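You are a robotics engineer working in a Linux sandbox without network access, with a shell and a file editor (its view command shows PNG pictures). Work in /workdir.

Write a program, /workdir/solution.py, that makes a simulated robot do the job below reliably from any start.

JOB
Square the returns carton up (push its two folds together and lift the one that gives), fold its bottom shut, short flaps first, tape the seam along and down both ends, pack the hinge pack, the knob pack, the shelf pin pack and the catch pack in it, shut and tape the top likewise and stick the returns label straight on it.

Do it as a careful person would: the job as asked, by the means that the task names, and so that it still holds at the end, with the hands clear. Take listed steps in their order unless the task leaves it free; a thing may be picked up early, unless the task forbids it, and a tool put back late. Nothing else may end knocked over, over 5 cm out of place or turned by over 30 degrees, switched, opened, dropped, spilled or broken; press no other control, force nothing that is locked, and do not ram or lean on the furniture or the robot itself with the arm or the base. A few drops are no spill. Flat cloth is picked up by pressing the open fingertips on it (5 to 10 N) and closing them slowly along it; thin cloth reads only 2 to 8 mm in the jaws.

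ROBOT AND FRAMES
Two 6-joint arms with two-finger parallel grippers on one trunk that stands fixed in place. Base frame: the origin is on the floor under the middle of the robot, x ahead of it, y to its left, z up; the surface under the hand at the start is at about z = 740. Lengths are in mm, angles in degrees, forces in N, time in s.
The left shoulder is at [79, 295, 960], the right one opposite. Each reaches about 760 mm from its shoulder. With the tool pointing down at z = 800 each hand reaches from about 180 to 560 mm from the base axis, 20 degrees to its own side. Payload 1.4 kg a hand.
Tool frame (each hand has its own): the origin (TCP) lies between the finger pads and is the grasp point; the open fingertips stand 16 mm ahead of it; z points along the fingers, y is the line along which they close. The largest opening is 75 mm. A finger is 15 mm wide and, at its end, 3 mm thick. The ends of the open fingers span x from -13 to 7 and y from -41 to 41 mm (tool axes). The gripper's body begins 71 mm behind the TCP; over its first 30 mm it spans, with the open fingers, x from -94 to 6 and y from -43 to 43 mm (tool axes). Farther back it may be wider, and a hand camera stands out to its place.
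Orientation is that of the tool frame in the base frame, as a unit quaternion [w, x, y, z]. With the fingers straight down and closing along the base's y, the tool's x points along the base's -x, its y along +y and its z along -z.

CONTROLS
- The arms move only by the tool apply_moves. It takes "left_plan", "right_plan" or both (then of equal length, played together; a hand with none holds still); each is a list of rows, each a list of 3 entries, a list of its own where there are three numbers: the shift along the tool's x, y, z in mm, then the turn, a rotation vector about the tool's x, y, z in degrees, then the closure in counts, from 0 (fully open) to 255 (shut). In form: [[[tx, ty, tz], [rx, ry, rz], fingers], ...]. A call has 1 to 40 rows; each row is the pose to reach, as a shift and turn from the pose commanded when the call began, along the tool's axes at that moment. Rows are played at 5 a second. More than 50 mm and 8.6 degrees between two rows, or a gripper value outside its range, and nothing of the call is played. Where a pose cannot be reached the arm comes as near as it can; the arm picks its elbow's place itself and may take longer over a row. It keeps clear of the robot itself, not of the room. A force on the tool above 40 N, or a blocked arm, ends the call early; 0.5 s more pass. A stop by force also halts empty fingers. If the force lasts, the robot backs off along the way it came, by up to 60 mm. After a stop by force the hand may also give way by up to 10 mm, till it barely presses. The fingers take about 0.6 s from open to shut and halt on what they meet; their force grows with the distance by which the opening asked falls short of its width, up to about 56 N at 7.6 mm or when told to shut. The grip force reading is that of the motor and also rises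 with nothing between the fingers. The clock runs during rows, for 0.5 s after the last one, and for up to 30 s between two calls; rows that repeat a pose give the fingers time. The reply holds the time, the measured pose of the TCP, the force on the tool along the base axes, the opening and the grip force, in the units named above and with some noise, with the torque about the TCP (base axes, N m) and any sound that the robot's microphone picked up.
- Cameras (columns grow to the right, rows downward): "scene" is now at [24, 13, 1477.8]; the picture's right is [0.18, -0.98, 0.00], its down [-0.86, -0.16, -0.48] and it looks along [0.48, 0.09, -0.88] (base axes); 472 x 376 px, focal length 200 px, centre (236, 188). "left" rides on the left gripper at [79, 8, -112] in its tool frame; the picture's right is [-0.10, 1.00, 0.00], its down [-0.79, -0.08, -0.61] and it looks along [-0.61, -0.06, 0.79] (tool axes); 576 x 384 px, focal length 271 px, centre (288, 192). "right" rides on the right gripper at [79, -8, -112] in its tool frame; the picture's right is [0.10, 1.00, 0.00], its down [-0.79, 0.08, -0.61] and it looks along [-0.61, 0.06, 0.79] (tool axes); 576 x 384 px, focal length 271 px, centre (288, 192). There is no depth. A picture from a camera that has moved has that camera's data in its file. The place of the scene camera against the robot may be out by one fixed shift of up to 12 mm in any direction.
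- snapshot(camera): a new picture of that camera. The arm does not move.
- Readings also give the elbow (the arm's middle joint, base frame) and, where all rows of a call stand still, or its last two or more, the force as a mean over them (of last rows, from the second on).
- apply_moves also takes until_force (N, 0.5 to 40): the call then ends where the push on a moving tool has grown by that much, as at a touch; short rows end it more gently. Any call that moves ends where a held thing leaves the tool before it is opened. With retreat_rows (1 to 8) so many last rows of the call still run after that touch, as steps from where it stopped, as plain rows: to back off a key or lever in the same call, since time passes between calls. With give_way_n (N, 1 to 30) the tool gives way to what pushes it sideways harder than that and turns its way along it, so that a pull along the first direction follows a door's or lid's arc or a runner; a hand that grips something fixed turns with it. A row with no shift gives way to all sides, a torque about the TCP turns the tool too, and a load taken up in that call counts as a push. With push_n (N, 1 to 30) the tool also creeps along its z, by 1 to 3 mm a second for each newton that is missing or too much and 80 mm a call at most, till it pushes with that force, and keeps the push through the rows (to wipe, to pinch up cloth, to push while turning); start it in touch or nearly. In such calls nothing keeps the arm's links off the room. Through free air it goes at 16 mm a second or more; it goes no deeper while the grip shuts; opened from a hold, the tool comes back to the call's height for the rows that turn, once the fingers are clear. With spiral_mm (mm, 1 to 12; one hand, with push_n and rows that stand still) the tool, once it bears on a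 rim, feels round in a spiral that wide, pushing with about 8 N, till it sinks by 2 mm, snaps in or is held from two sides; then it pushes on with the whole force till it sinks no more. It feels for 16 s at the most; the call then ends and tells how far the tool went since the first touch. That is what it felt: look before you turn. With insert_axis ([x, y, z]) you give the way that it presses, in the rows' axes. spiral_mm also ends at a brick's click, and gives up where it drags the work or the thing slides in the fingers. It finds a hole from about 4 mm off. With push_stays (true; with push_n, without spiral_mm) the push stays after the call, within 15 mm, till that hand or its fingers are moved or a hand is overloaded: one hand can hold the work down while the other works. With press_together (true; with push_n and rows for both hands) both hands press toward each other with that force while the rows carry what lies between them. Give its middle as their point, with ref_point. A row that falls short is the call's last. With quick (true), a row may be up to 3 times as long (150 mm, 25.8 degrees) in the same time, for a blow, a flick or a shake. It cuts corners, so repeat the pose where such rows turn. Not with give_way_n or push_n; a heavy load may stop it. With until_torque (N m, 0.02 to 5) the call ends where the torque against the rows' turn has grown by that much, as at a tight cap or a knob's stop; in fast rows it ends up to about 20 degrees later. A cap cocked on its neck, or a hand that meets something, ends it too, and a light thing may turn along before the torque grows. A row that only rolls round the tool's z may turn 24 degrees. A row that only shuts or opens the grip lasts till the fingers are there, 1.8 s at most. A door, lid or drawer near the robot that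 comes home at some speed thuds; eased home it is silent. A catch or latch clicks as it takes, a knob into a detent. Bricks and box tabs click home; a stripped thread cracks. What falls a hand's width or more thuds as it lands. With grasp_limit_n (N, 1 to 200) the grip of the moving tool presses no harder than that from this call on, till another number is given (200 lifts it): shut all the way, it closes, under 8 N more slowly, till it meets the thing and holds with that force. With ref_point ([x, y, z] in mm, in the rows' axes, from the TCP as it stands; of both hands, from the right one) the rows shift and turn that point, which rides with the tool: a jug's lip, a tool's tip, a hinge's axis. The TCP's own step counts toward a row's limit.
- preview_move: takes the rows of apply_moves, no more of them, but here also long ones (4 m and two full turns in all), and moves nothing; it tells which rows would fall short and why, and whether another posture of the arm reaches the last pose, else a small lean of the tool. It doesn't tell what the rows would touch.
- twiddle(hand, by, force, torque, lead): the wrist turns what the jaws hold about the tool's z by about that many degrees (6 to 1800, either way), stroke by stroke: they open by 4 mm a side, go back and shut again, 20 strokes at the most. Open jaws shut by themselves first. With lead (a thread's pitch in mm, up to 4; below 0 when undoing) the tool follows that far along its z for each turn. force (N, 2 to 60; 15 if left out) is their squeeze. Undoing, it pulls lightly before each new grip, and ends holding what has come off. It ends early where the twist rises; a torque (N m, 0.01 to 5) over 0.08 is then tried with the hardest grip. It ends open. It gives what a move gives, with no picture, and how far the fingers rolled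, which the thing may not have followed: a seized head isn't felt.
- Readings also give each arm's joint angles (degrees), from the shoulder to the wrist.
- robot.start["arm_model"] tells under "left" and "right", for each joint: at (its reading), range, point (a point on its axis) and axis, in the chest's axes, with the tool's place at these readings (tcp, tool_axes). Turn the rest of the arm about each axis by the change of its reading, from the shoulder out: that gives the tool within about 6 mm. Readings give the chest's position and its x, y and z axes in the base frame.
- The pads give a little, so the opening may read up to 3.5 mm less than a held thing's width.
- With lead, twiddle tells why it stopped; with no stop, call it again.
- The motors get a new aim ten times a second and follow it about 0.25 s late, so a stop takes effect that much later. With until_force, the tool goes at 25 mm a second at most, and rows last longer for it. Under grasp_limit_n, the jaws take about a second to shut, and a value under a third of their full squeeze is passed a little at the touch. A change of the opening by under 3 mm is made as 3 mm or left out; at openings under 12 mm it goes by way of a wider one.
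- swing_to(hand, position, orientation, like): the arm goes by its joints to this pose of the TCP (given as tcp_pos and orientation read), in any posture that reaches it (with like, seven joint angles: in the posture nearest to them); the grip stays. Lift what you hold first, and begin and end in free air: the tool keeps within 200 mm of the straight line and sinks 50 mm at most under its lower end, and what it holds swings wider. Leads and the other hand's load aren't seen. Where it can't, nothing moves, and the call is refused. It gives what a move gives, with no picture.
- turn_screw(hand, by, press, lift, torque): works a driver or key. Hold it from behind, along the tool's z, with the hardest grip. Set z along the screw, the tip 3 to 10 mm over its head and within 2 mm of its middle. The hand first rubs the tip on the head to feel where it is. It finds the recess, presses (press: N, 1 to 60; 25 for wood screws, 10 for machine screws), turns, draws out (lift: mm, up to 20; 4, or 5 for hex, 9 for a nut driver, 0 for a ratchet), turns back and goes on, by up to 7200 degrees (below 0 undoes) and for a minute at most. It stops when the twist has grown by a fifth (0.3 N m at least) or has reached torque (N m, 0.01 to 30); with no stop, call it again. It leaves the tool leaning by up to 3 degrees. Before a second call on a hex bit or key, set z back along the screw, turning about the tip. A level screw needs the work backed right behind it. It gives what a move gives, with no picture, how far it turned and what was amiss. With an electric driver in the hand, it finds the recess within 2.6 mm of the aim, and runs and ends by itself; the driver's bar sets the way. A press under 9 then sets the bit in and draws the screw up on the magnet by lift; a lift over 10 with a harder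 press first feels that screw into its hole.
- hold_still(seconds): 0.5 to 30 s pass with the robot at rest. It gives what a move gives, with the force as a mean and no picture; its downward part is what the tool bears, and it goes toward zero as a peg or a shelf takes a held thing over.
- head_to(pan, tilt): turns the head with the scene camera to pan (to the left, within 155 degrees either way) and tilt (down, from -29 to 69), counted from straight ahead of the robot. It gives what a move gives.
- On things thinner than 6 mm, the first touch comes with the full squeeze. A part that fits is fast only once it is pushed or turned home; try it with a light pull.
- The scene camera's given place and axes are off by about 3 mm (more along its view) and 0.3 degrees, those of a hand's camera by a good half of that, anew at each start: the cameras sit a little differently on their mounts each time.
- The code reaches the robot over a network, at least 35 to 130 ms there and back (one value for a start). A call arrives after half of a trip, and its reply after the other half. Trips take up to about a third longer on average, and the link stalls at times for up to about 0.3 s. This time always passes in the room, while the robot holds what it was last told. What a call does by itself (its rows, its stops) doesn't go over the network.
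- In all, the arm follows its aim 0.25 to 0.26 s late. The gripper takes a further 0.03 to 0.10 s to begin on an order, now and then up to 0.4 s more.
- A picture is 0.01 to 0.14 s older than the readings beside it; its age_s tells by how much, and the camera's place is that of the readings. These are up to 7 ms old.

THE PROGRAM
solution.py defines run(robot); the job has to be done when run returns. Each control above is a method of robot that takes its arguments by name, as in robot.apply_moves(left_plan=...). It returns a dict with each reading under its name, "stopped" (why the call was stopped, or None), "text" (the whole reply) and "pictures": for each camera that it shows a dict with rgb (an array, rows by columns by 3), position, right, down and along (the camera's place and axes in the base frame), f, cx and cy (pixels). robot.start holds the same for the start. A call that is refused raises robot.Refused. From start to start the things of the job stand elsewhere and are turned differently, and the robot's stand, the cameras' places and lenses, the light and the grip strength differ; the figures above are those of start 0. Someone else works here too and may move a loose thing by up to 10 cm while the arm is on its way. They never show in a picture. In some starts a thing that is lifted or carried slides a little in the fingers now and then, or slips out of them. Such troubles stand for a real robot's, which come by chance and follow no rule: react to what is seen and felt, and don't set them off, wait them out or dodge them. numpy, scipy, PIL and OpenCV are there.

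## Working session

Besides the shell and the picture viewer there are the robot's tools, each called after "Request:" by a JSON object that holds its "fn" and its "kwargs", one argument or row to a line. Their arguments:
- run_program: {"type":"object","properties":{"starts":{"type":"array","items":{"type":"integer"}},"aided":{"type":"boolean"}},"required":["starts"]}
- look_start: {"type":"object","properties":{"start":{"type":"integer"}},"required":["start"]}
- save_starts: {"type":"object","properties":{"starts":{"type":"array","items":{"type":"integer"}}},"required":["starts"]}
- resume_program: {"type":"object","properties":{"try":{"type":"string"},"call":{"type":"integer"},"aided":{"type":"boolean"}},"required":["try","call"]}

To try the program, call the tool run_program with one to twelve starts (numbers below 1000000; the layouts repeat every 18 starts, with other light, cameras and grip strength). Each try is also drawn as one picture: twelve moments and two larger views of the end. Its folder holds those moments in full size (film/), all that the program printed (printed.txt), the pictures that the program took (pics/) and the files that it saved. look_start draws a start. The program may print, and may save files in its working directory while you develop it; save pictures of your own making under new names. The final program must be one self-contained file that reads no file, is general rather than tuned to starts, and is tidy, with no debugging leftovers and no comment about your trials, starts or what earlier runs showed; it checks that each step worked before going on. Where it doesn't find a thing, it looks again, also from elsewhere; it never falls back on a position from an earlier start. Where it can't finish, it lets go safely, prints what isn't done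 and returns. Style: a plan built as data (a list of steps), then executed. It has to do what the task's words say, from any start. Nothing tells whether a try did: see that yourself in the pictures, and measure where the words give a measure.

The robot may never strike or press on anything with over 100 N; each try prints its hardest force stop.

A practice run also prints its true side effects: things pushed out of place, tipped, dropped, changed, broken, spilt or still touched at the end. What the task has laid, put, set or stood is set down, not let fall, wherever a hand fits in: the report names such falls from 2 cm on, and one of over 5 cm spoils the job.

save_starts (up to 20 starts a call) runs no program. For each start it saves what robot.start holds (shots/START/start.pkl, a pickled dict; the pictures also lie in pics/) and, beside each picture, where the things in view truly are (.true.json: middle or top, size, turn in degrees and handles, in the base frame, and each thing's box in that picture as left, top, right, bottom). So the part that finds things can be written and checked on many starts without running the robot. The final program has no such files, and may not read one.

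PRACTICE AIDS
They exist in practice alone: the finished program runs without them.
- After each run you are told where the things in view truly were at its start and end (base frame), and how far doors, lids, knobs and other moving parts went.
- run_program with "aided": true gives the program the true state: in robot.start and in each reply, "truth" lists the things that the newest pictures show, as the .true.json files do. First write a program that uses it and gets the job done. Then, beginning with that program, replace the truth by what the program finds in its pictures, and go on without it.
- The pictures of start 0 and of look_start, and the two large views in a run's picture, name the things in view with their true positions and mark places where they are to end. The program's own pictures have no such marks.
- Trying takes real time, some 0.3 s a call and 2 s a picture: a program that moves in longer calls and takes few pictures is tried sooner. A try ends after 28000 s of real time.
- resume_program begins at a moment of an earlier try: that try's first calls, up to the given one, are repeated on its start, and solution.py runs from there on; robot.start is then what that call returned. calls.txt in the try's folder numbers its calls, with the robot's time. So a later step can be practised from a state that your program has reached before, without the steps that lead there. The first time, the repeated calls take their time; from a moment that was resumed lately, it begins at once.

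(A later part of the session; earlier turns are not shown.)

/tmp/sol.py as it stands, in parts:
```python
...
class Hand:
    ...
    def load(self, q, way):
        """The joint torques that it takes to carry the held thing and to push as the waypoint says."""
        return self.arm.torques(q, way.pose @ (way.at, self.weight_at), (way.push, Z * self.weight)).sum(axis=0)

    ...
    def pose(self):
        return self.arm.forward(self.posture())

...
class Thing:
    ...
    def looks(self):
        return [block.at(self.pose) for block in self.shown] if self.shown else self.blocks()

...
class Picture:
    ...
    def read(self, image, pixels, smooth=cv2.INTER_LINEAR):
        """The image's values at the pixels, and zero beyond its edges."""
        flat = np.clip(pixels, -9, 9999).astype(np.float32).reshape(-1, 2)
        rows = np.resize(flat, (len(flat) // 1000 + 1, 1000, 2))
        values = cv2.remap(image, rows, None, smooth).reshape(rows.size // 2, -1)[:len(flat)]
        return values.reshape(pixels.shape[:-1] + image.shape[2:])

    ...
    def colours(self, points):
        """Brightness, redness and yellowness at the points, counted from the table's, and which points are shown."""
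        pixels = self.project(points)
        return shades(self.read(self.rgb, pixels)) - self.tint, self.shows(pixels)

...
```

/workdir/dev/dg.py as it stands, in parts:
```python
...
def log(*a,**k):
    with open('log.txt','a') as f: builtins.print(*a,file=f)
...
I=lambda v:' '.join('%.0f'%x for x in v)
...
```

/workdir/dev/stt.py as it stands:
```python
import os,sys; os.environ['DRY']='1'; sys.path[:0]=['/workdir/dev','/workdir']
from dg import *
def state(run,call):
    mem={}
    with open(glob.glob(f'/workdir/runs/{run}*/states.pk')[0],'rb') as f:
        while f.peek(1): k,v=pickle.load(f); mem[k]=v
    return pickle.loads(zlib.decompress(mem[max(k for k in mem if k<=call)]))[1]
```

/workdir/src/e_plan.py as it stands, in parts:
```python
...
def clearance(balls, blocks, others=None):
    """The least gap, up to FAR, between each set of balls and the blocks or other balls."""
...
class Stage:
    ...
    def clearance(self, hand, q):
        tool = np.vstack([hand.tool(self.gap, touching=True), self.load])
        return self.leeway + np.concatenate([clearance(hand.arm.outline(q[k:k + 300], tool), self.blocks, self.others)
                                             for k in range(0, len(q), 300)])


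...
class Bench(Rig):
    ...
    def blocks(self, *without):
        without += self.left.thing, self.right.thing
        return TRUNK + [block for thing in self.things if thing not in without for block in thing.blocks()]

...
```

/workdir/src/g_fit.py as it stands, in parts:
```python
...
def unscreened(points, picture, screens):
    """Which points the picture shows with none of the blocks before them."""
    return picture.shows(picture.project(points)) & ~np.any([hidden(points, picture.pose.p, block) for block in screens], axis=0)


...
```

Request:
{"fn": "resume_program", "kwargs": {
  "try": "113_start39",
  "call": 97,
  "aided": true
}}

```text
start 39: the program crashed; ended at 294 s after 68 calls; force stops 0; side effects: none; picture: runs/117_start39/film.png
truly, at the start (base frame, mm): returns carton middle [341.0, -226.0, 742.0], turned -96.0 degrees; hinge pack middle [286.0, -1.0, 760.0], turned -114.0 degrees; returns carton inside top [294.0, -221.0, 823.0], turned -96.0 degrees; knob pack middle [285.0, 108.0, 759.0], turned -19.0 degrees; shelf pin pack middle [421.0, -38.0, 755.0], turned 47.0 degrees; catch pack middle [370.0, 232.0, 757.0], turned 30.0 degrees; returns label middle [526.0, 141.0, 815.0], turned -126.0 degrees; returns carton left wall middle [344.0, -196.0, 748.0], turned to 2.0 degrees (shut 90.0, open 0.0); returns carton left bottom flap middle [255.0, -187.0, 748.0], turned to 0.0 degrees (shut 90.0, open 0.0); returns carton front bottom flap middle [248.0, -217.0, 742.0], turned to 0.0 degrees (shut 90.0, open 0.0); returns carton left top flap middle [434.0, -205.0, 748.0], turned to 0.0 degrees (shut 90.0, open 0.0); returns carton front top flap middle [434.0, -236.0, 742.0], turned to 0.0 degrees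 (shut 90.0, open 0.0); returns carton back wall middle [325.0, -385.0, 751.0], turned to 178.0 degrees (shut 90.0, open 0.0); returns carton back bottom flap middle [232.0, -376.0, 751.0], turned to 0.0 degrees (shut 90.0, open 0.0); returns carton back top flap middle [418.0, -395.0, 751.0], turned to 0.0 degrees (shut 90.0, open 0.0); label feeder middle [547.0, 126.0, 777.0], turned -126.0 degrees
truly, at the end (base frame, mm): returns carton middle [403.0, -138.0, 742.0], turned -94.0 degrees; hinge pack middle [284.0, 27.0, 760.0], turned -108.0 degrees; returns carton inside top [356.0, -135.0, 824.0], turned -94.0 degrees; knob pack middle [285.0, 108.0, 759.0], turned -19.0 degrees; shelf pin pack middle [458.0, 280.0, 755.0], turned -60.0 degrees; catch pack middle [370.0, 232.0, 757.0], turned 30.0 degrees; returns label middle [526.0, 141.0, 815.0], turned -126.0 degrees
truly, parts that move: returns carton left wall turns from 90 (shut) to 0 (open) degrees: 2 at the start, 2 to 7.3 on the way, 2 at the end; returns carton left bottom flap turns from 90 (shut) to 0 (open) degrees: 0 at the start, 0 to 0.2 on the way, 0.2 at the end; returns carton front bottom flap turns from 90 (shut) to 0 (open) degrees: 0 at the start, 0 to 0 on the way, 0 at the end; returns carton left top flap turns from 90 (shut) to 0 (open) degrees: 0 at the start, 0 to 0 on the way, 0 at the end; returns carton front top flap turns from 90 (shut) to 0 (open) degrees: 0 at the start, -0.1 to 0 on the way, -0.1 at the end; returns carton back wall turns from 90 (shut) to 0 (open) degrees: 178 at the start, 172.7 to 178 on the way, 178 at the end; returns carton back bottom flap turns from 90 (shut) to 0 (open) degrees: 0 at the start, 0 to 0 on the way, 0 at the end; returns carton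 back top flap turns from 90 (shut) to 0 (open) degrees: 0 at the start, 0 to 0 on the way, 0 at the end
Traceback (most recent call last):
  File "solution.py", line 6, in run
    from sq import sq; sq(g,(-3,0,3,5),6)
                       ~~^^^^^^^^^^^^^^^^
  File "/workdir/dev/sq.py", line 29, in sq
    g.look(g.carton);
    ~~~~~~^^^^^^^^^^
  File "/workdir/dev/dg.py", line 189, in look
    def look(s,thing): return Pose() if DRY else super().look(thing)
                                                 ~~~~~~~~~~~~^^^^^^^
  File "/workdir/src/h_look.py", line 142, in look
    raise Moved(f"the {thing.name} had to be looked for")
a_geo.Moved: the carton had to be looked for
```

```bash
cd /workdir; ./lg | grep -v "^   look"; PRE="from sq import sq; sq(g,(-3,0,3,5),6)" ./mk 113_start43 65 0 0
```

```text
/workdir/runs/117_start39
up -3 floor [-1.8  0.1  1.3] sole [0. 0. 0.] F -3 2 1
   pre: l [-196.6  -28.2   -1.4] r [194.3 -29.4   4. ] F -2 0 7 | 15 1 14 lean 88.0 z 6.4
   9: l [-197.4  -29.5   -2.7] r [182.5 -22.7   9.3] F -11 -2 10 | 1 -3 1 lean 88.0 z 9.0
   11: l [-197.6  -29.8   -3.1] r [182.7 -23.9  18.9] F -13 -2 8 | 6 1 -3 lean 88.0 z 13.6
   14: l [-198.2  -29.5   -3.4] r [182.1 -23.2  20.9] F -14 -1 9 | 6 -2 0 lean 87.2 z 13.9
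   17: l [-198.5  -30.4   -4.3] r [182.6 -23.9  19.4] F -16 1 11 | 15 2 -0 lean 82.7 z 6.6
up 0 floor [-2.4  0.2  1.1] sole [0. 0. 0.] F -1 0 1
   pre: l [-196.   -28.7   -1.4] r [182.5 -28.4   6.2] F -5 -3 9 | 9 1 4 lean 88.0 z 7.4
   9: l [-196.7  -29.8   -2.6] r [193.  -22.4   5.3] F -11 -0 12 | 10 4 1 lean 88.0 z 7.7
   11: l [-197.1  -30.3   -3.3] r [193.7 -22.2  12.4] F -15 -2 11 | 11 2 -2 lean 88.0 z 10.2
   14: l [-197.6  -29.5   -2.8] r [193.5 -21.4  12.6] F -16 -1 10 | 15 2 -1 lean 85.3 z 7.6
up 3 floor [-1.2  0.1  1.1] sole [0. 0. 0.] F -1 1 2
   pre: l [-196.5  -28.8   -1.5] r [175.2 -27.4   9.8] F -3 -2 9 | 3 3 -2 lean 88.0 z 7.3
   9: l [-196.9  -30.    -2.7] r [190.4 -23.3  10.9] F -11 -0 10 | 4 -2 0 lean 88.0 z 8.1
   11: l [-197.2  -30.5   -3.3] r [190.4 -23.   15.2] F -14 -2 10 | 9 -1 -1 lean 88.0 z 9.6
   14: l [-197.2  -30.1   -2.8] r [190.8 -23.2  16.1] F -15 -1 11 | 14 2 -2 lean 87.9 z 9.4
   17: l [-197.4  -30.5   -3.2] r [190.8 -22.7  14.3] F -18 1 9 | 18 2 -1 lean 88.0 z 8.7
   20: l [-197.4  -31.    -3.9] r [192.4 -20.8  13.9] F -19 -2 9 | 19 -1 0 lean 88.0 z 8.9
   23: l [-197.7  -30.8   -4.3] r [193.  -19.4  13.3] F -24 -3 10 | 20 -2 1 lean 88.0 z 8.9
```

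Request:
{"fn": "resume_program", "kwargs": {
  "try": "113_start43",
  "call": 65,
  "aided": true
}}

```text
start 43: the program ran to its end; ended at 249 s after 88 calls; force stops 0; side effects: none; picture: runs/118_start43/film.png
truly, at the start (base frame, mm): returns carton middle [357.0, -193.0, 742.0], turned -95.0 degrees; hinge pack middle [256.0, 36.0, 760.0], turned 85.0 degrees; returns carton inside top [310.0, -189.0, 823.0], turned -95.0 degrees; knob pack middle [262.0, 186.0, 759.0], turned -84.0 degrees; shelf pin pack middle [434.0, 249.0, 755.0], turned 84.0 degrees; catch pack middle [383.0, 123.0, 757.0], turned -157.0 degrees; returns label middle [527.0, 82.0, 815.0], turned -116.0 degrees; returns carton left bottom flap middle [269.0, -155.0, 748.0], turned to 0.0 degrees (shut 90.0, open 0.0); returns carton front bottom flap middle [263.0, -185.0, 742.0], turned to 0.0 degrees (shut 90.0, open 0.0); returns carton left wall middle [359.0, -163.0, 748.0], turned to 2.0 degrees (shut 90.0, open 0.0); returns carton back bottom flap middle [250.0, -344.0, 751.0], turned to 0.0 degrees (shut 90.0, open 0.0); returns carton left top flap middle [449.0, -170.0, 748.0], turned to 0.0 degrees (shut 90.0, open 0.0); label feeder middle [551.0, 70.0, 777.0], turned -116.0 degrees; returns carton front top flap middle [450.0, -200.0, 742.0], turned to 0.0 degrees (shut 90.0, open 0.0); returns carton back wall middle [344.0, -352.0, 751.0], turned to 178.0 degrees (shut 90.0, open 0.0); returns carton back top flap middle [437.0, -360.0, 751.0], turned to 0.0 degrees (shut 90.0, open 0.0)
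truly, at the end (base frame, mm): returns carton middle [425.0, -97.0, 742.0], turned -94.0 degrees; returns carton inside top [378.0, -93.0, 823.0], turned -94.0 degrees; catch pack middle [383.0, 123.0, 757.0], turned -157.0 degrees; returns label middle [529.0, 83.0, 815.0], turned -114.0 degrees
truly, parts that move: returns carton left bottom flap turns from 90 (shut) to 0 (open) degrees: 0 at the start, 0 to 0 on the way, 0 at the end; returns carton front bottom flap turns from 90 (shut) to 0 (open) degrees: 0 at the start, 0 to 0.2 on the way, 0.2 at the end; returns carton left wall turns from 90 (shut) to 0 (open) degrees: 2 at the start, 2 to 7.7 on the way, 2 at the end; returns carton back bottom flap turns from 90 (shut) to 0 (open) degrees: 0 at the start, 0 to 0 on the way, 0 at the end; returns carton left top flap turns from 90 (shut) to 0 (open) degrees: 0 at the start, -0.2 to 0 on the way, -0.2 at the end; returns carton front top flap turns from 90 (shut) to 0 (open) degrees: 0 at the start, 0 to 0.6 on the way, 0.6 at the end; returns carton back wall turns from 90 (shut) to 0 (open) degrees: 178 at the start, 172.3 to 178 on the way, 178 at the end; returns carton back top flap turns from 90 (shut) to 0 (open) degrees: 0 at the start, 0 to 0 on the way, 0 at the end
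```

```bash
cd /workdir; ./lg | grep -v "^   look"
```

```text
/workdir/runs/118_start43
up -3 floor [-2.8 -0.   0.2] sole [0. 0. 0.] F 0 0 2
   pre: l [-195.4  -28.4   -0.8] r [205.  -29.8   3.8] F -3 -1 8 | 20 1 21 lean 88.0 z 6.4
   9: l [-196.1  -30.1   -1.8] r [173.6 -24.3  13.2] F -10 -1 8 | 1 -1 0 lean 88.0 z 10.3
   11: l [-196.6  -29.5   -2. ] r [173.  -24.2  22.6] F -12 -2 8 | 4 2 -2 lean 88.0 z 13.7
   14: l [-197.1  -30.3   -2.7] r [173.2 -24.5  23.1] F -15 -2 7 | 9 2 -2 lean 88.0 z 14.2
   17: l [-197.6  -30.6   -3.3] r [173.6 -24.4  22.8] F -16 0 9 | 10 1 -0 lean 88.0 z 15.3
   20: l [-198.2  -31.2   -4.2] r [173.3 -24.6  22.5] F -19 2 10 | 15 3 -0 lean 82.3 z 7.0
up 0 floor [-2.6  0.   0.3] sole [0. 0. 0.] F -1 1 2
   pre: l [-196.2  -28.3   -1.3] r [187.3 -27.2   7.1] F -3 -3 7 | 11 2 10 lean 88.0 z 6.4
   9: l [-196.6  -29.3   -2.1] r [188.9 -24.4   7.1] F -9 -2 5 | 4 -3 1 lean 88.0 z 7.4
   11: l [-196.9  -29.8   -2.6] r [188.5 -24.4  13.8] F -11 -1 9 | 8 -0 -2 lean 88.0 z 10.3
   14: l [-197.8  -30.    -3.3] r [188.4 -24.3  14.3] F -13 -0 8 | 13 1 -2 lean 85.5 z 6.9
up 3 floor [-1.9  0.   0.4] sole [0. 0. 0.] F 0 0 2
   pre: l [-196.1  -28.9   -1.4] r [196.  -34.8   6.8] F -1 -0 6 | 17 -1 9 lean 88.0 z 7.0
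   9: l [-189.9  -34.9   -1.5] r [192.7 -37.1  10.2] F -0 1 2 | 7 -4 0 lean 88.0 z 8.2
   11: l [-187.9  -35.9   -0.4] r [191.2 -39.1  15.9] F -2 -1 1 | 11 -3 -2 lean 85.6 z 7.8
up 5 floor [-1.9  0.1  0.2] sole [0. 0. 0.] F -2 1 3
   pre: l [-196.1  -28.8   -1.4] r [191.2 -37.    8.3] F -0 -1 6 | 13 -4 6 lean 88.0 z 7.0
   9: l [-189.8  -34.7   -1.2] r [193.7 -37.8  12.6] F -2 -2 2 | 8 -7 1 lean 88.0 z 9.3
   11: l [-189.7  -35.    -1.5] r [193.5 -38.1  15.4] F -2 0 1 | 12 -1 -2 lean 86.4 z 8.3
   14: l [-190.8  -35.5   -2.2] r [193.8 -38.4  14.6] F -4 2 0 | 14 -3 -1 lean 86.1 z 7.2
   17: l [-190.6  -35.1   -2.2] r [193.5 -38.2  14.5] F -9 -0 0 | 20 -2 -1 lean 86.0 z 7.5
   20: l [-191.4  -36.2   -3.3] r [194.4 -38.6  14. ] F -11 3 0 | 21 -3 -0 lean 86.0 z 7.1
   23: l [-192.2  -35.5   -4.1] r [194.1 -38.7  12.9] F -15 -3 3 | 27 -3 -1 lean 86.3 z 7.0
STEP 15 take the hands away 149
== aside at call 151, clock 246, real 165, cpu 8
END 151 246 done
```

```bash
cd /workdir; cat > /tmp/t5.py <<'EOF'
exec(open('/workdir/dev/stt.py').read())
k=pickle.load(open('/workdir/runs/113_start53/look104.pk','rb')); th=k['found']; P=k['pictures']; S=k['screens']
balls=np.vstack([b.balls(30) for b in th.looks()]); print([unscreened(balls[:,:3],p,S).mean() for p in P],clearance(balls,S))
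St=state('113_start53',104); print([(t.name,I(t.pose.p),int(clearance(balls,t.blocks()))) for t in St['things']])
def col(k):
    th=k['found']; p=[p for p in k['pictures'] if p.camera=='scene']
    if not p: return
    p=p[0]; b=np.vstack([b.balls(30) for b in th.looks()])[:,:3]; b=b[unscreened(b,p,k['screens'])]; c,_=p.colours(b); return np.median(c,0)
print('false',np.round(col(k),2).tolist()); print('false',np.round(col(pickle.load(open('/workdir/runs/099_start21/look322.pk','rb'))),2).tolist())
import random; out=[]
for d in glob.glob('/workdir/runs/113*'):
    ns=re.findall(r'look (\d+) \w+ [\d.]+ carton',open(d+'/log.txt').read())
    for n in ns[::4]:
        c=col(pickle.load(open(f'{d}/look{n}.pk','rb')))
        if c is not None: out.append(c)
print(np.round(np.percentile(out,[0,5,50,95,100],axis=0),2).tolist())
EOF
python3 /tmp/t5.py
```

```text
[np.float64(0.33)] -1.4005476562595618
[('table', '543 -202 740', 0), ('carton', '420 -193 823', 31), ('leaflet', '699 -238 873', -21), ('label feeder', '518 95 777', 40), ('tape gun', '347 -661 769', 40), ('hinge pack', '346 158 760', 40), ('knob pack', '280 293 759', 40), ('shelf pin pack', '331 34 755', 40), ('catch pack', '552 211 758', 40)]
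false [0.12, -0.12, -0.13]
false [0.2, -0.15, -0.17]
[[-0.65, -0.12, -0.13], [-0.62, 0.02, 0.01], [-0.35, 0.03, 0.03], [0.01, 0.09, 0.05], [0.13, 0.11, 0.06]]
```

```bash
cd /workdir; wc -l src/*.py; cat mk; cat build; cat src/a_geo.py
```

```text
   181 src/a_geo.py
   114 src/b_arm.py
   173 src/c_rig.py
   167 src/d_things.py
   198 src/e_plan.py
   180 src/f_see.py
   179 src/g_fit.py
   233 src/h_look.py
   833 src/i_steps.py
   102 src/j_run.py
  2360 total
#!/bin/bash
# mk RUN CALL FROM TO : solution.py that resumes
cat > /workdir/solution.py <<EOF
import sys; sys.path.insert(0,'/workdir/dev')
from dg import *
def run(robot):
    g=D(robot); L,R=g.hands; g.watching=${W:-False}; g.cheat=${C:-False}
    $( [ "$1" != "-" ] && echo "g.resume('$1',$2); L,R=g.hands" )
    ${PRE}
    steps(g,$3,$4)
    ${POST}
    away(g)
EOF
#!/usr/bin/env python3
# build [out]: the single tidy file
import glob,re,sys,ast
text=open('/workdir/src/head.txt').read()
for f in sorted(glob.glob('/workdir/src/?_*.py')):
    s=open(f).read()
    s=re.sub(r'^from [a-z]_\w+ import \*\n','',s)
    s=re.sub(r'\n    def watch\(self, tag\):\n        pass\n','',s)
    s=re.sub(r'^ *self\.watch\(.*\)\n','',s,flags=re.M)
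    text+=s
ast.parse(text); assert 'watch' not in text
open(sys.argv[1] if len(sys.argv)>1 else '/workdir/solution.py','w').write(text)
print(len(text.split('\n')),'lines')
import contextlib
import copy
import functools
import itertools
import math
import re

import cv2
import numpy as np
from scipy import ndimage, optimize, spatial
from scipy.spatial.transform import Rotation

X, Y, Z = np.eye(3)
HANDS = ("left", "right")


class Failure(Exception):
    """A step did not work."""


class NoRoom(Failure):
    """The arms cannot do a thing where it is wanted."""


class Moved(Failure):
    """A thing is not where the step was planned for."""


# ---------------------------------------------------------------- geometry

def vec(*a):
    return np.array(a, float)


def norm(v):
    return np.linalg.norm(v, axis=-1)


def unit(v):
    v = np.asarray(v, float)
    return v / norm(v)[..., None]


def sind(a):
    return np.sin(np.radians(a))


def cosd(a):
    return np.cos(np.radians(a))


def atan2d(y, x):
    return np.degrees(np.arctan2(y, x))


def wrap(a, period=360.0):
    return (a + period / 2) % period - period / 2


def heading(v):
    return atan2d(v[..., 1], v[..., 0])


def line(a, b, count):
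    return np.linspace(np.array(a, float), np.array(b, float), count)


def grid(*ranges):
    """All combinations of the values, as one array for each range."""
    return np.array(list(itertools.product(*ranges)), float).T


def rot(axis, deg):
    x, y, z = unit(axis)
    k = np.array([[0, -z, y], [z, 0, -x], [-y, x, 0]])
    a = np.radians(np.asarray(deg, float))[..., None, None]
    return np.eye(3) + np.sin(a) * k + (1 - np.cos(a)) * (k @ k)


def spin(R, v):
    return (R @ np.asarray(v, float)[..., None])[..., 0]


def rotvec(R):
    return np.degrees(Rotation.from_matrix(R).as_rotvec())


def from_rotvec(v):
    return Rotation.from_rotvec(np.radians(v)).as_matrix()


def axes(z, y):
    """The frame with this z axis whose y axis is nearest to y."""
    z = unit(z)
    x = unit(np.cross(y, z))
    return np.stack(np.broadcast_arrays(x, np.cross(z, x), z), axis=-1)


class Pose:
    """A rigid placement, or an array of them."""

    def __init__(self, p=(0, 0, 0), R=np.eye(3)):
        self.p, self.R = np.array(p, float), np.array(R, float)

    def __matmul__(self, other):
        if isinstance(other, Pose):
            return Pose(self @ other.p, self.R @ other.R)
        if self.R.ndim == 2:
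            return np.asarray(other, float) @ self.R.T + self.p
        return spin(self.R, other) + self.p

    def __add__(self, shift):
        return Pose(self.p + shift, self.R)

    def __sub__(self, shift):
        return Pose(self.p - shift, self.R)

    def __getitem__(self, index):
        shape = np.broadcast_shapes(self.p.shape[:-1], self.R.shape[:-2])
        return Pose(np.broadcast_to(self.p, shape + (3,))[index], np.broadcast_to(self.R, shape + (3, 3))[index])

    @property
    def yaw(self):
        return heading(self.R[..., 0])

    def inv(self):
        back = np.swapaxes(self.R, -1, -2)
        return Pose(-spin(back, self.p), back)

    def turned(self, axis, deg, about):
        R = rot(axis, deg)
        return Pose(about + spin(R, self.p - about), R @ self.R)

    def toward(self, other, part, point=(0, 0, 0)):
        """Part of the way to the other pose; the given point of the frame goes straight."""
        R = self.R @ from_rotvec(rotvec(self.R.T @ other.R) * part)
        return placed(point, (self @ point) * (1 - part) + (other @ point) * part, R)

    def distance(self, other):
        return norm(self.p - other.p), norm(rotvec(self.R.T @ other.R))


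def placed(point, where, R):
    """The pose with orientation R that has its own point at where."""
    return Pose(np.asarray(where, float) - spin(R, point), R)


def level(x, y, z, yaw):
    return Pose(np.stack(np.broadcast_arrays(x, y, z), axis=-1), rot(Z, yaw))


def dots(points):
    """The points as balls without a radius."""
    return np.concatenate([points, 0 * points[..., :1]], axis=-1)


def carried(pose, balls):
    """Balls (x, y, z, radius) that are given in the frame of the pose, or of each of many."""
    points = balls[:, :3] @ np.swapaxes(pose.R, -1, -2) + pose.p[..., None, :]
    return np.concatenate([points, np.broadcast_to(balls[:, 3:], points.shape[:-1] + (1,))], axis=-1)


class Block:
    """An oriented box. With more than four sides it looks like the cylinder along z that fits in it."""

    def __init__(self, pose, size, sides=4):
        self.pose, self.half, self.sides = pose, np.array(size, float) / 2, sides

    def at(self, frame):
        return Block(frame @ self.pose, 2 * self.half, self.sides)

    def gaps(self, balls):
        d = np.abs(self.pose.inv() @ balls[..., :3]) - self.half
        return norm(np.maximum(d, 0)) + np.minimum(d.max(axis=-1), 0) - balls[..., 3]

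    def balls(self, spacing=25.0):
        """Points that fill the box, in the frame that its pose is given in."""
        return dots(self.pose @ grid(*[np.linspace(-h, h, 1 + math.ceil(2 * h / spacing)) for h in self.half]).T)


DOWN = axes(-Z, Y)
```

```bash
cd /workdir; cat src/b_arm.py src/c_rig.py
```

```text
from a_geo import *


# ---------------------------------------------------------------- the arms

TIP = vec(-1, 0, 16)


def finger_outline():
    """Points on the edges of one finger, whose pad lies in the plane y = 0."""
    levels = [(16, -8, 7, 3), (0, -25, 8, 7), (-20, -45, 9, 14), (-35, -66, 10, 22), (-48, -95, 10, 30),
              (-66, -95, 10, 30)]
    points = []
    for a, b in zip(levels, levels[1:]):
        for z, back, front, thick in line(a, b, 3)[:2]:
            for x in np.linspace(back, front, 2 + int((front - back) / 30)):
                points += [(x, 0, z, 0), (x, thick, z, 0)]
    return np.array(points)


FINGER = finger_outline()
GRIPPER = np.array([(x, y, -78, 8) for x in np.linspace(-86, -2, 5) for y in np.linspace(-37, 37, 4)]
                   + [(-44, 0, z, 30) for z in (-105, -125, -145, -166)] + [(-82, 0, -98, 14)]
                   + [(x, 0, -123, 5) for x in (0, 15, 30, 45, 60)], float)


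class Arm:
    """Closed-form kinematics of one arm. Joint angles are in degrees; arrays of postures are allowed."""
    LOW = vec(-148, -88, 2, -88, 2, -118)
    HIGH = vec(173, 118, 175, 88, 178, 118)
    HUB, UPPER, FORE, CRANK, WRIST = 19.9, 264.1, 252.3, 13.82, 74.0
    TOOL = vec(43.95, 0, 166.3)
    # Degrees for each N m: how far the motors give, and how far the links bend beyond the motors' readings.
    GIVE, FLEX = vec(0.29, 0.16, 0.2, 2.9, 3.8, 4.8), vec(0.05, 0.04, 0.07, 0.5, 0.8, 0.8)

    def __init__(self, hand):
        self.side = 1 if hand == "right" else -1
        self.base = Pose((60, -300 * self.side, 959.6))

    def joints(self, q):
        """Shoulder, elbow, wrist pitch joint and wrist centre."""
        out = rot(Z, self.side * q[..., 0])[..., 0]
        pitch = np.cumsum(q[..., 1:4], axis=-1) - (0, self.CRANK, 0)
        points = [out * self.HUB]
        for k, length in enumerate((self.UPPER, self.FORE, self.WRIST)):
            points.append(points[-1] + length * (out * sind(pitch[..., k, None]) + Z * cosd(pitch[..., k, None])))
        return [self.base @ point for point in points]

    def forward(self, q):
        s = self.side
        R = (self.base.R @ rot(Z, s * q[..., 0]) @ rot(Y, q[..., 1:4].sum(-1) - 180) @ rot(X, s * (90 - q[..., 4]))
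             @ DOWN @ rot(Z, s * q[..., 5]))
        return Pose(self.joints(q)[3] + R @ self.TOOL, R)

    def inverse(self, pose):
        """Joint angles for the pose, and the degrees left to the nearest joint stop."""
        s, pose = self.side, self.base.inv() @ pose
        w = pose.p - pose.R @ self.TOOL
        swing = heading(w)
        R = rot(Z, -swing) @ pose.R
        yaw = np.degrees(np.arcsin(np.clip(R[..., 1, 2], -1, 1)))
        pitch = atan2d(R[..., 0, 2], R[..., 2, 2]) % 360
        r = norm(w[..., :2]) - self.HUB - self.WRIST * sind(pitch)
        z = w[..., 2] - self.WRIST * cosd(pitch)
        c = (r * r + z * z - self.UPPER ** 2 - self.FORE ** 2) / (2 * self.UPPER * self.FORE)
        bend = np.degrees(np.arccos(np.clip(c, -1, 1)))
        upper = atan2d(r, z) - atan2d(self.FORE * sind(bend), self.UPPER + self.FORE * cosd(bend))
        elbow = bend + self.CRANK
        q = np.stack([s * swing, upper, elbow, pitch - upper - elbow, 90 - s * yaw,
                      s * atan2d(R[..., 1, 0], R[..., 1, 1])], axis=-1)
        return q, self.room(q) - 200 * np.maximum(0, c - 1)

    def room(self, q):
        return np.minimum(np.minimum(q - self.LOW, self.HIGH - q).min(axis=-1), q[..., 2] - self.CRANK - 15)

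    def torques(self, q, points, forces):
        """The torque about each joint (columns) of each force at its point (rows)."""
        s = self.side
        shoulder, elbow, wrist, centre = self.joints(q)
        swing = rot(Z, s * q[0])
        nod = swing @ rot(Y, q[1:4].sum() - 180)
        turns = np.array([s * Z, *[swing @ Y] * 3, -s * nod @ X, -s * nod @ rot(X, s * (90 - q[4])) @ Z])
        levers = np.array(points)[:, None] - (self.base.p, shoulder, elbow, wrist, centre, centre)
        return (np.cross(levers, np.array(forces)[:, None]) * turns).sum(axis=-1) / 1000

    def sag(self, q):
        """How far the links bend under their own weight."""
        points = *self.joints(q)[1:], self.forward(q) @ (-37, 0, -111)
        borne = np.arange(6) < vec(2, 3, 4, 6)[:, None]
        return self.FLEX * (self.torques(q, points, np.outer((-12, -9, -4, -9), Z)) * borne).sum(axis=0)

    def tool_outline(self, gap):
        finger = FINGER + (0, gap / 2, 0, 0)
        return np.vstack([finger, finger * (1, -1, 1, 1), GRIPPER, [(82, -8 * self.side, -120, 17)]])

    def parts(self, q, gap):
        """The arm and its fingers, as sets of balls whose hulls cover them."""
        finger = FINGER + (0, gap / 2, 0, 0)
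        rack = np.array([(x, y, -56, 2) for x in (-90, 12) for y in (-gap / 2 - 33, gap / 2 + 33)])
        parts = [finger, finger * (1, -1, 1, 1), rack, *np.split(self.tool_outline(gap)[2 * len(finger):], (20, 25))]
        return [carried(self.forward(q), part) for part in parts] + np.split(self.outline(q, finger[:0]), (4, 12))

    def outline(self, q, tool):
        """Balls that cover the arm's links, after those that ride with the tool."""
        shoulder, elbow, wrist, centre = self.joints(q)
        hinge = rot(Z, self.side * q[..., 0])[..., 1]
        back = np.cross(hinge, centre - wrist) / -self.WRIST
        crank = elbow + 0.2 * (wrist - elbow) + 0.24 * np.cross(wrist - elbow, hinge)
        points = np.concatenate([line(shoulder, elbow, 6)[2:], [crank], line(elbow, wrist, 8)[1:],
                                 line(wrist + 30 * back, centre + 65 * back, 3), [centre + 35 * back]])
        points = np.moveaxis(points, 0, -2)
        radii = np.broadcast_to(np.r_[[45] * 4, 59, np.linspace(72, 45, 7), [34] * 3, 30], points.shape[:-1])
        links = np.concatenate([points, radii[..., None]], axis=-1)
        return np.concatenate([carried(self.forward(q), tool), links], axis=-2)
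from b_arm import *


# ---------------------------------------------------------------- moving the hands

class Way:
    """A waypoint: tool pose, finger gap, and a force to exert at a point of the tool."""

    def __init__(self, pose=None, gap=None, push=(0, 0, 0), at=(0, 0, 0)):
        self.pose, self.gap = pose, gap
        self.push, self.at = np.array(push, float), np.array(at, float)

    def within(self, frame):
        return Way(frame @ self.pose, self.gap, frame.R @ self.push, self.at)


class Hand:
    """One arm's readings and command, and what it holds. arm is the true one, nominal is what the readings assume."""
    adrift = False

    def __init__(self, name, reading):
        self.name = name
        self.arm, self.nominal = Arm(name), Arm(name)
        self.arm.base = self.nominal.base.turned(Y, -0.9, vec(0, 0, 960)) - 1.2 * Z
        self.offset = np.zeros(6)
        self.let_go()
        self.update(reading)
        self.sent = self.nominal.forward(self.q)
        self.aim = Way(self.sent, self.gap)
        self.aim.pose = self.pose()

    def hold(self, thing, grip):
        """Notes that the thing rides with the tool, whose pose in the thing's frame is grip."""
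        self.thing, self.grip, self.held = thing, grip, thing.at(grip.inv()).balls()
        self.weight, self.weight_at = thing.weight, grip.inv() @ thing.balance

    def let_go(self):
        self.thing, self.held, self.weight, self.weight_at = None, np.zeros((0, 4)), 0.0, np.zeros(3)

    def update(self, reading):
        self.q = np.delete(np.array(reading[self.name + "_joint angles"], float), 2)
        self.gap = reading[self.name + "_finger_gap"]
        self.squeeze = reading[self.name + "_finger_force"]
        self.force = np.array(reading[self.name + "_contact_force"], float)

    def load(self, q, way):
        """The joint torques that it takes to carry the held thing and to push as the waypoint says."""
        return self.arm.torques(q, way.pose @ (way.at, self.weight_at), (way.push, Z * self.weight)).sum(axis=0)

    def posture(self):
        """The links' true angles."""
        q = self.q + self.offset
        return q + self.arm.sag(q) - Arm.FLEX * self.load(q, self.aim)

    def pose(self):
        return self.arm.forward(self.posture())

    def tool(self, gap=None, touching=False):
        """Balls round the tool and its load. For work by touch, the fingertips may come closer."""
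        balls = self.arm.tool_outline(self.gap if gap is None else gap)
        if touching:
            balls[:, 3] -= np.maximum(0, 16 - 0.3 * (TIP[2] - balls[:, 2]))
        return np.vstack([balls, self.held])

    def outline(self, pose=None, gap=None):
        q = self.posture() if pose is None else self.arm.inverse(pose)[0]
        return self.arm.outline(q, self.tool(gap))

    def command(self, way):
        """The pose that the motors have to aim at for the waypoint, with the push and the load's sag."""
        q = self.arm.inverse(way.pose)[0]
        aim = q - self.offset - self.arm.sag(q) + (Arm.GIVE + Arm.FLEX) * self.load(q, way)
        return self.nominal.forward(np.clip(aim, Arm.LOW + 0.5, Arm.HIGH - 0.5))


class Rig:
    """Moves the hands through true poses, allowing for joint offsets and soft joints."""

    def __init__(self, robot):
        self.robot = robot
        self.reading = robot.start
        self.left, self.right = self.hands = [Hand(name, robot.start) for name in HANDS]
        self.lenses = {camera: np.zeros(6) for camera in HANDS + ("scene",)}
        self.tints = {camera: np.zeros(3) for camera in self.lenses}

    def take(self, reading):
        self.reading = reading
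        for hand in self.hands:
            hand.update(reading)
            if hand.thing:
                hand.thing.pose = hand.pose() @ hand.grip.inv()
        return reading

    def other(self, hand):
        return self.right if hand is self.left else self.left

    def go(self, hand, *ways, **options):
        self.move({hand: ways}, **options)

    def move(self, paths, step=30.0, turn=7.0, rest=0, **options):
        """Plays one list of waypoints for each hand given, all equally long."""
        last = {hand: hand.aim for hand in paths}
        rows = {hand: [] for hand in paths}
        for stage in zip(*paths.values()):
            goal, count = {}, 1
            for hand, way in zip(paths, stage):
                a, way = last[hand], way if isinstance(way, Way) else Way(way)
                at = way.at if way.at.any() or not a.push.any() else a.at
                goal[hand] = b = Way(a.pose if way.pose is None else way.pose,
                                     a.gap if way.gap is None else way.gap, way.push, at)
                shift, angle = a.pose.distance(b.pose)
                shift = max(shift, norm(a.pose @ at - b.pose @ at)) + 2.5 * norm(b.push - a.push)
                count = max(count, math.ceil(shift / step - 1e-6), math.ceil(angle / turn - 1e-6))
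            for hand in paths:
                a, b = last[hand], goal[hand]
                rows[hand] += [Way(a.pose.toward(b.pose, part, b.at), b.gap, a.push + (b.push - a.push) * part, b.at)
                               for part in np.arange(1, count + 1) / count]
            last = goal
        self.play({hand: ways + ways[-1:] * rest for hand, ways in rows.items()}, options)

    def play(self, rows, options):
        queue, before = [], {hand: hand.sent for hand in rows}
        for ways in zip(*rows.values()):
            poses = {hand: hand.command(way) for hand, way in zip(rows, ways)}
            sizes = [before[hand].distance(poses[hand]) for hand in rows]
            count = max(1, max(math.ceil(max(shift / 48, angle / 8.3)) for shift, angle in sizes))
            queue += [{hand: (before[hand].toward(poses[hand], k / count), way) for hand, way in zip(rows, ways)}
                      for k in range(1, count + 1)]
            before = poses
        while queue:
            count = 1
            while count < min(40, len(queue)) and all(
                    hand.sent.distance(queue[count][hand][0])[1] < 160 for hand in rows):
                count += 1
            part, queue = queue[:count], queue[count:]
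            plans = {}
            for hand in rows:
                steps = [(hand.sent.inv() @ row[hand][0], row[hand][1].gap) for row in part]
                plans[hand.name + "_plan"] = [[pose.p.tolist(), rotvec(pose.R).tolist(), 255 * max(0, 1 - gap / 75)]
                                              for pose, gap in steps]
            self.take(self.robot.apply_moves(**plans, **options))
            short = re.search(r"out of reach.*?row (\d+).*?short by ([\d.]+) mm and ([\d.]+)", self.reading["text"])
            if self.reading["stopped"] or short:
                self.halted(part)
                if self.reading["stopped"] or max(float(short[2]), float(short[3])) > 8:
                    raise Failure("a move was cut short: " + (self.reading["stopped"] or "out of reach"))
                return self.play({hand: [row[hand][1] for row in part[int(short[1]):] + queue] for hand in rows}, options)
            for hand in rows:
                hand.sent, hand.aim = part[-1][hand]

    def halted(self, rows):
        """After a stop the command is the measured pose, or lies on the path as far as the tool got."""
        text = self.reading["stopped"] or re.search(".*out of reach.*", self.reading["text"])[0]
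        found = re.search(r"row (\d+)", text)
        rows = rows[:int(found.group(1))] if found else rows
        for hand in rows[0]:
            now = hand.nominal.forward(hand.q)
            path = [(hand.sent, hand.aim)] + [row[hand] for row in rows]
            tries = [(a[0].toward(b[0], part), a[1], b[1], part)
                     for a, b in list(zip(path, path[1:]))[-6:] for part in np.linspace(0, 1, 11)]
            sent, a, b, part = min(tries, key=lambda t: np.dot(t[0].distance(now), (1, 2)))
            hand.sent, hand.aim = sent, Way(a.pose.toward(b.pose, part), b.gap, b.push, b.at)
            if "now the measured" in text or f"{hand.name} hand out of reach" in text:
                hand.sent, hand.aim = now, Way(hand.pose(), b.gap)
            hand.adrift = True

    def anchor(self, hand):
        """Gives the hand's command anew, as a place, since a halt leaves it known only roughly."""
        with contextlib.suppress(self.robot.Refused):
            self.take(self.robot.swing_to(hand=hand.name, position=hand.sent.p.tolist(),
                                          orientation=np.roll(Rotation.from_matrix(hand.sent.R).as_quat(), 1).tolist(),
                                          like=list(self.reading[hand.name + "_joint angles"])))
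            hand.adrift = False
```

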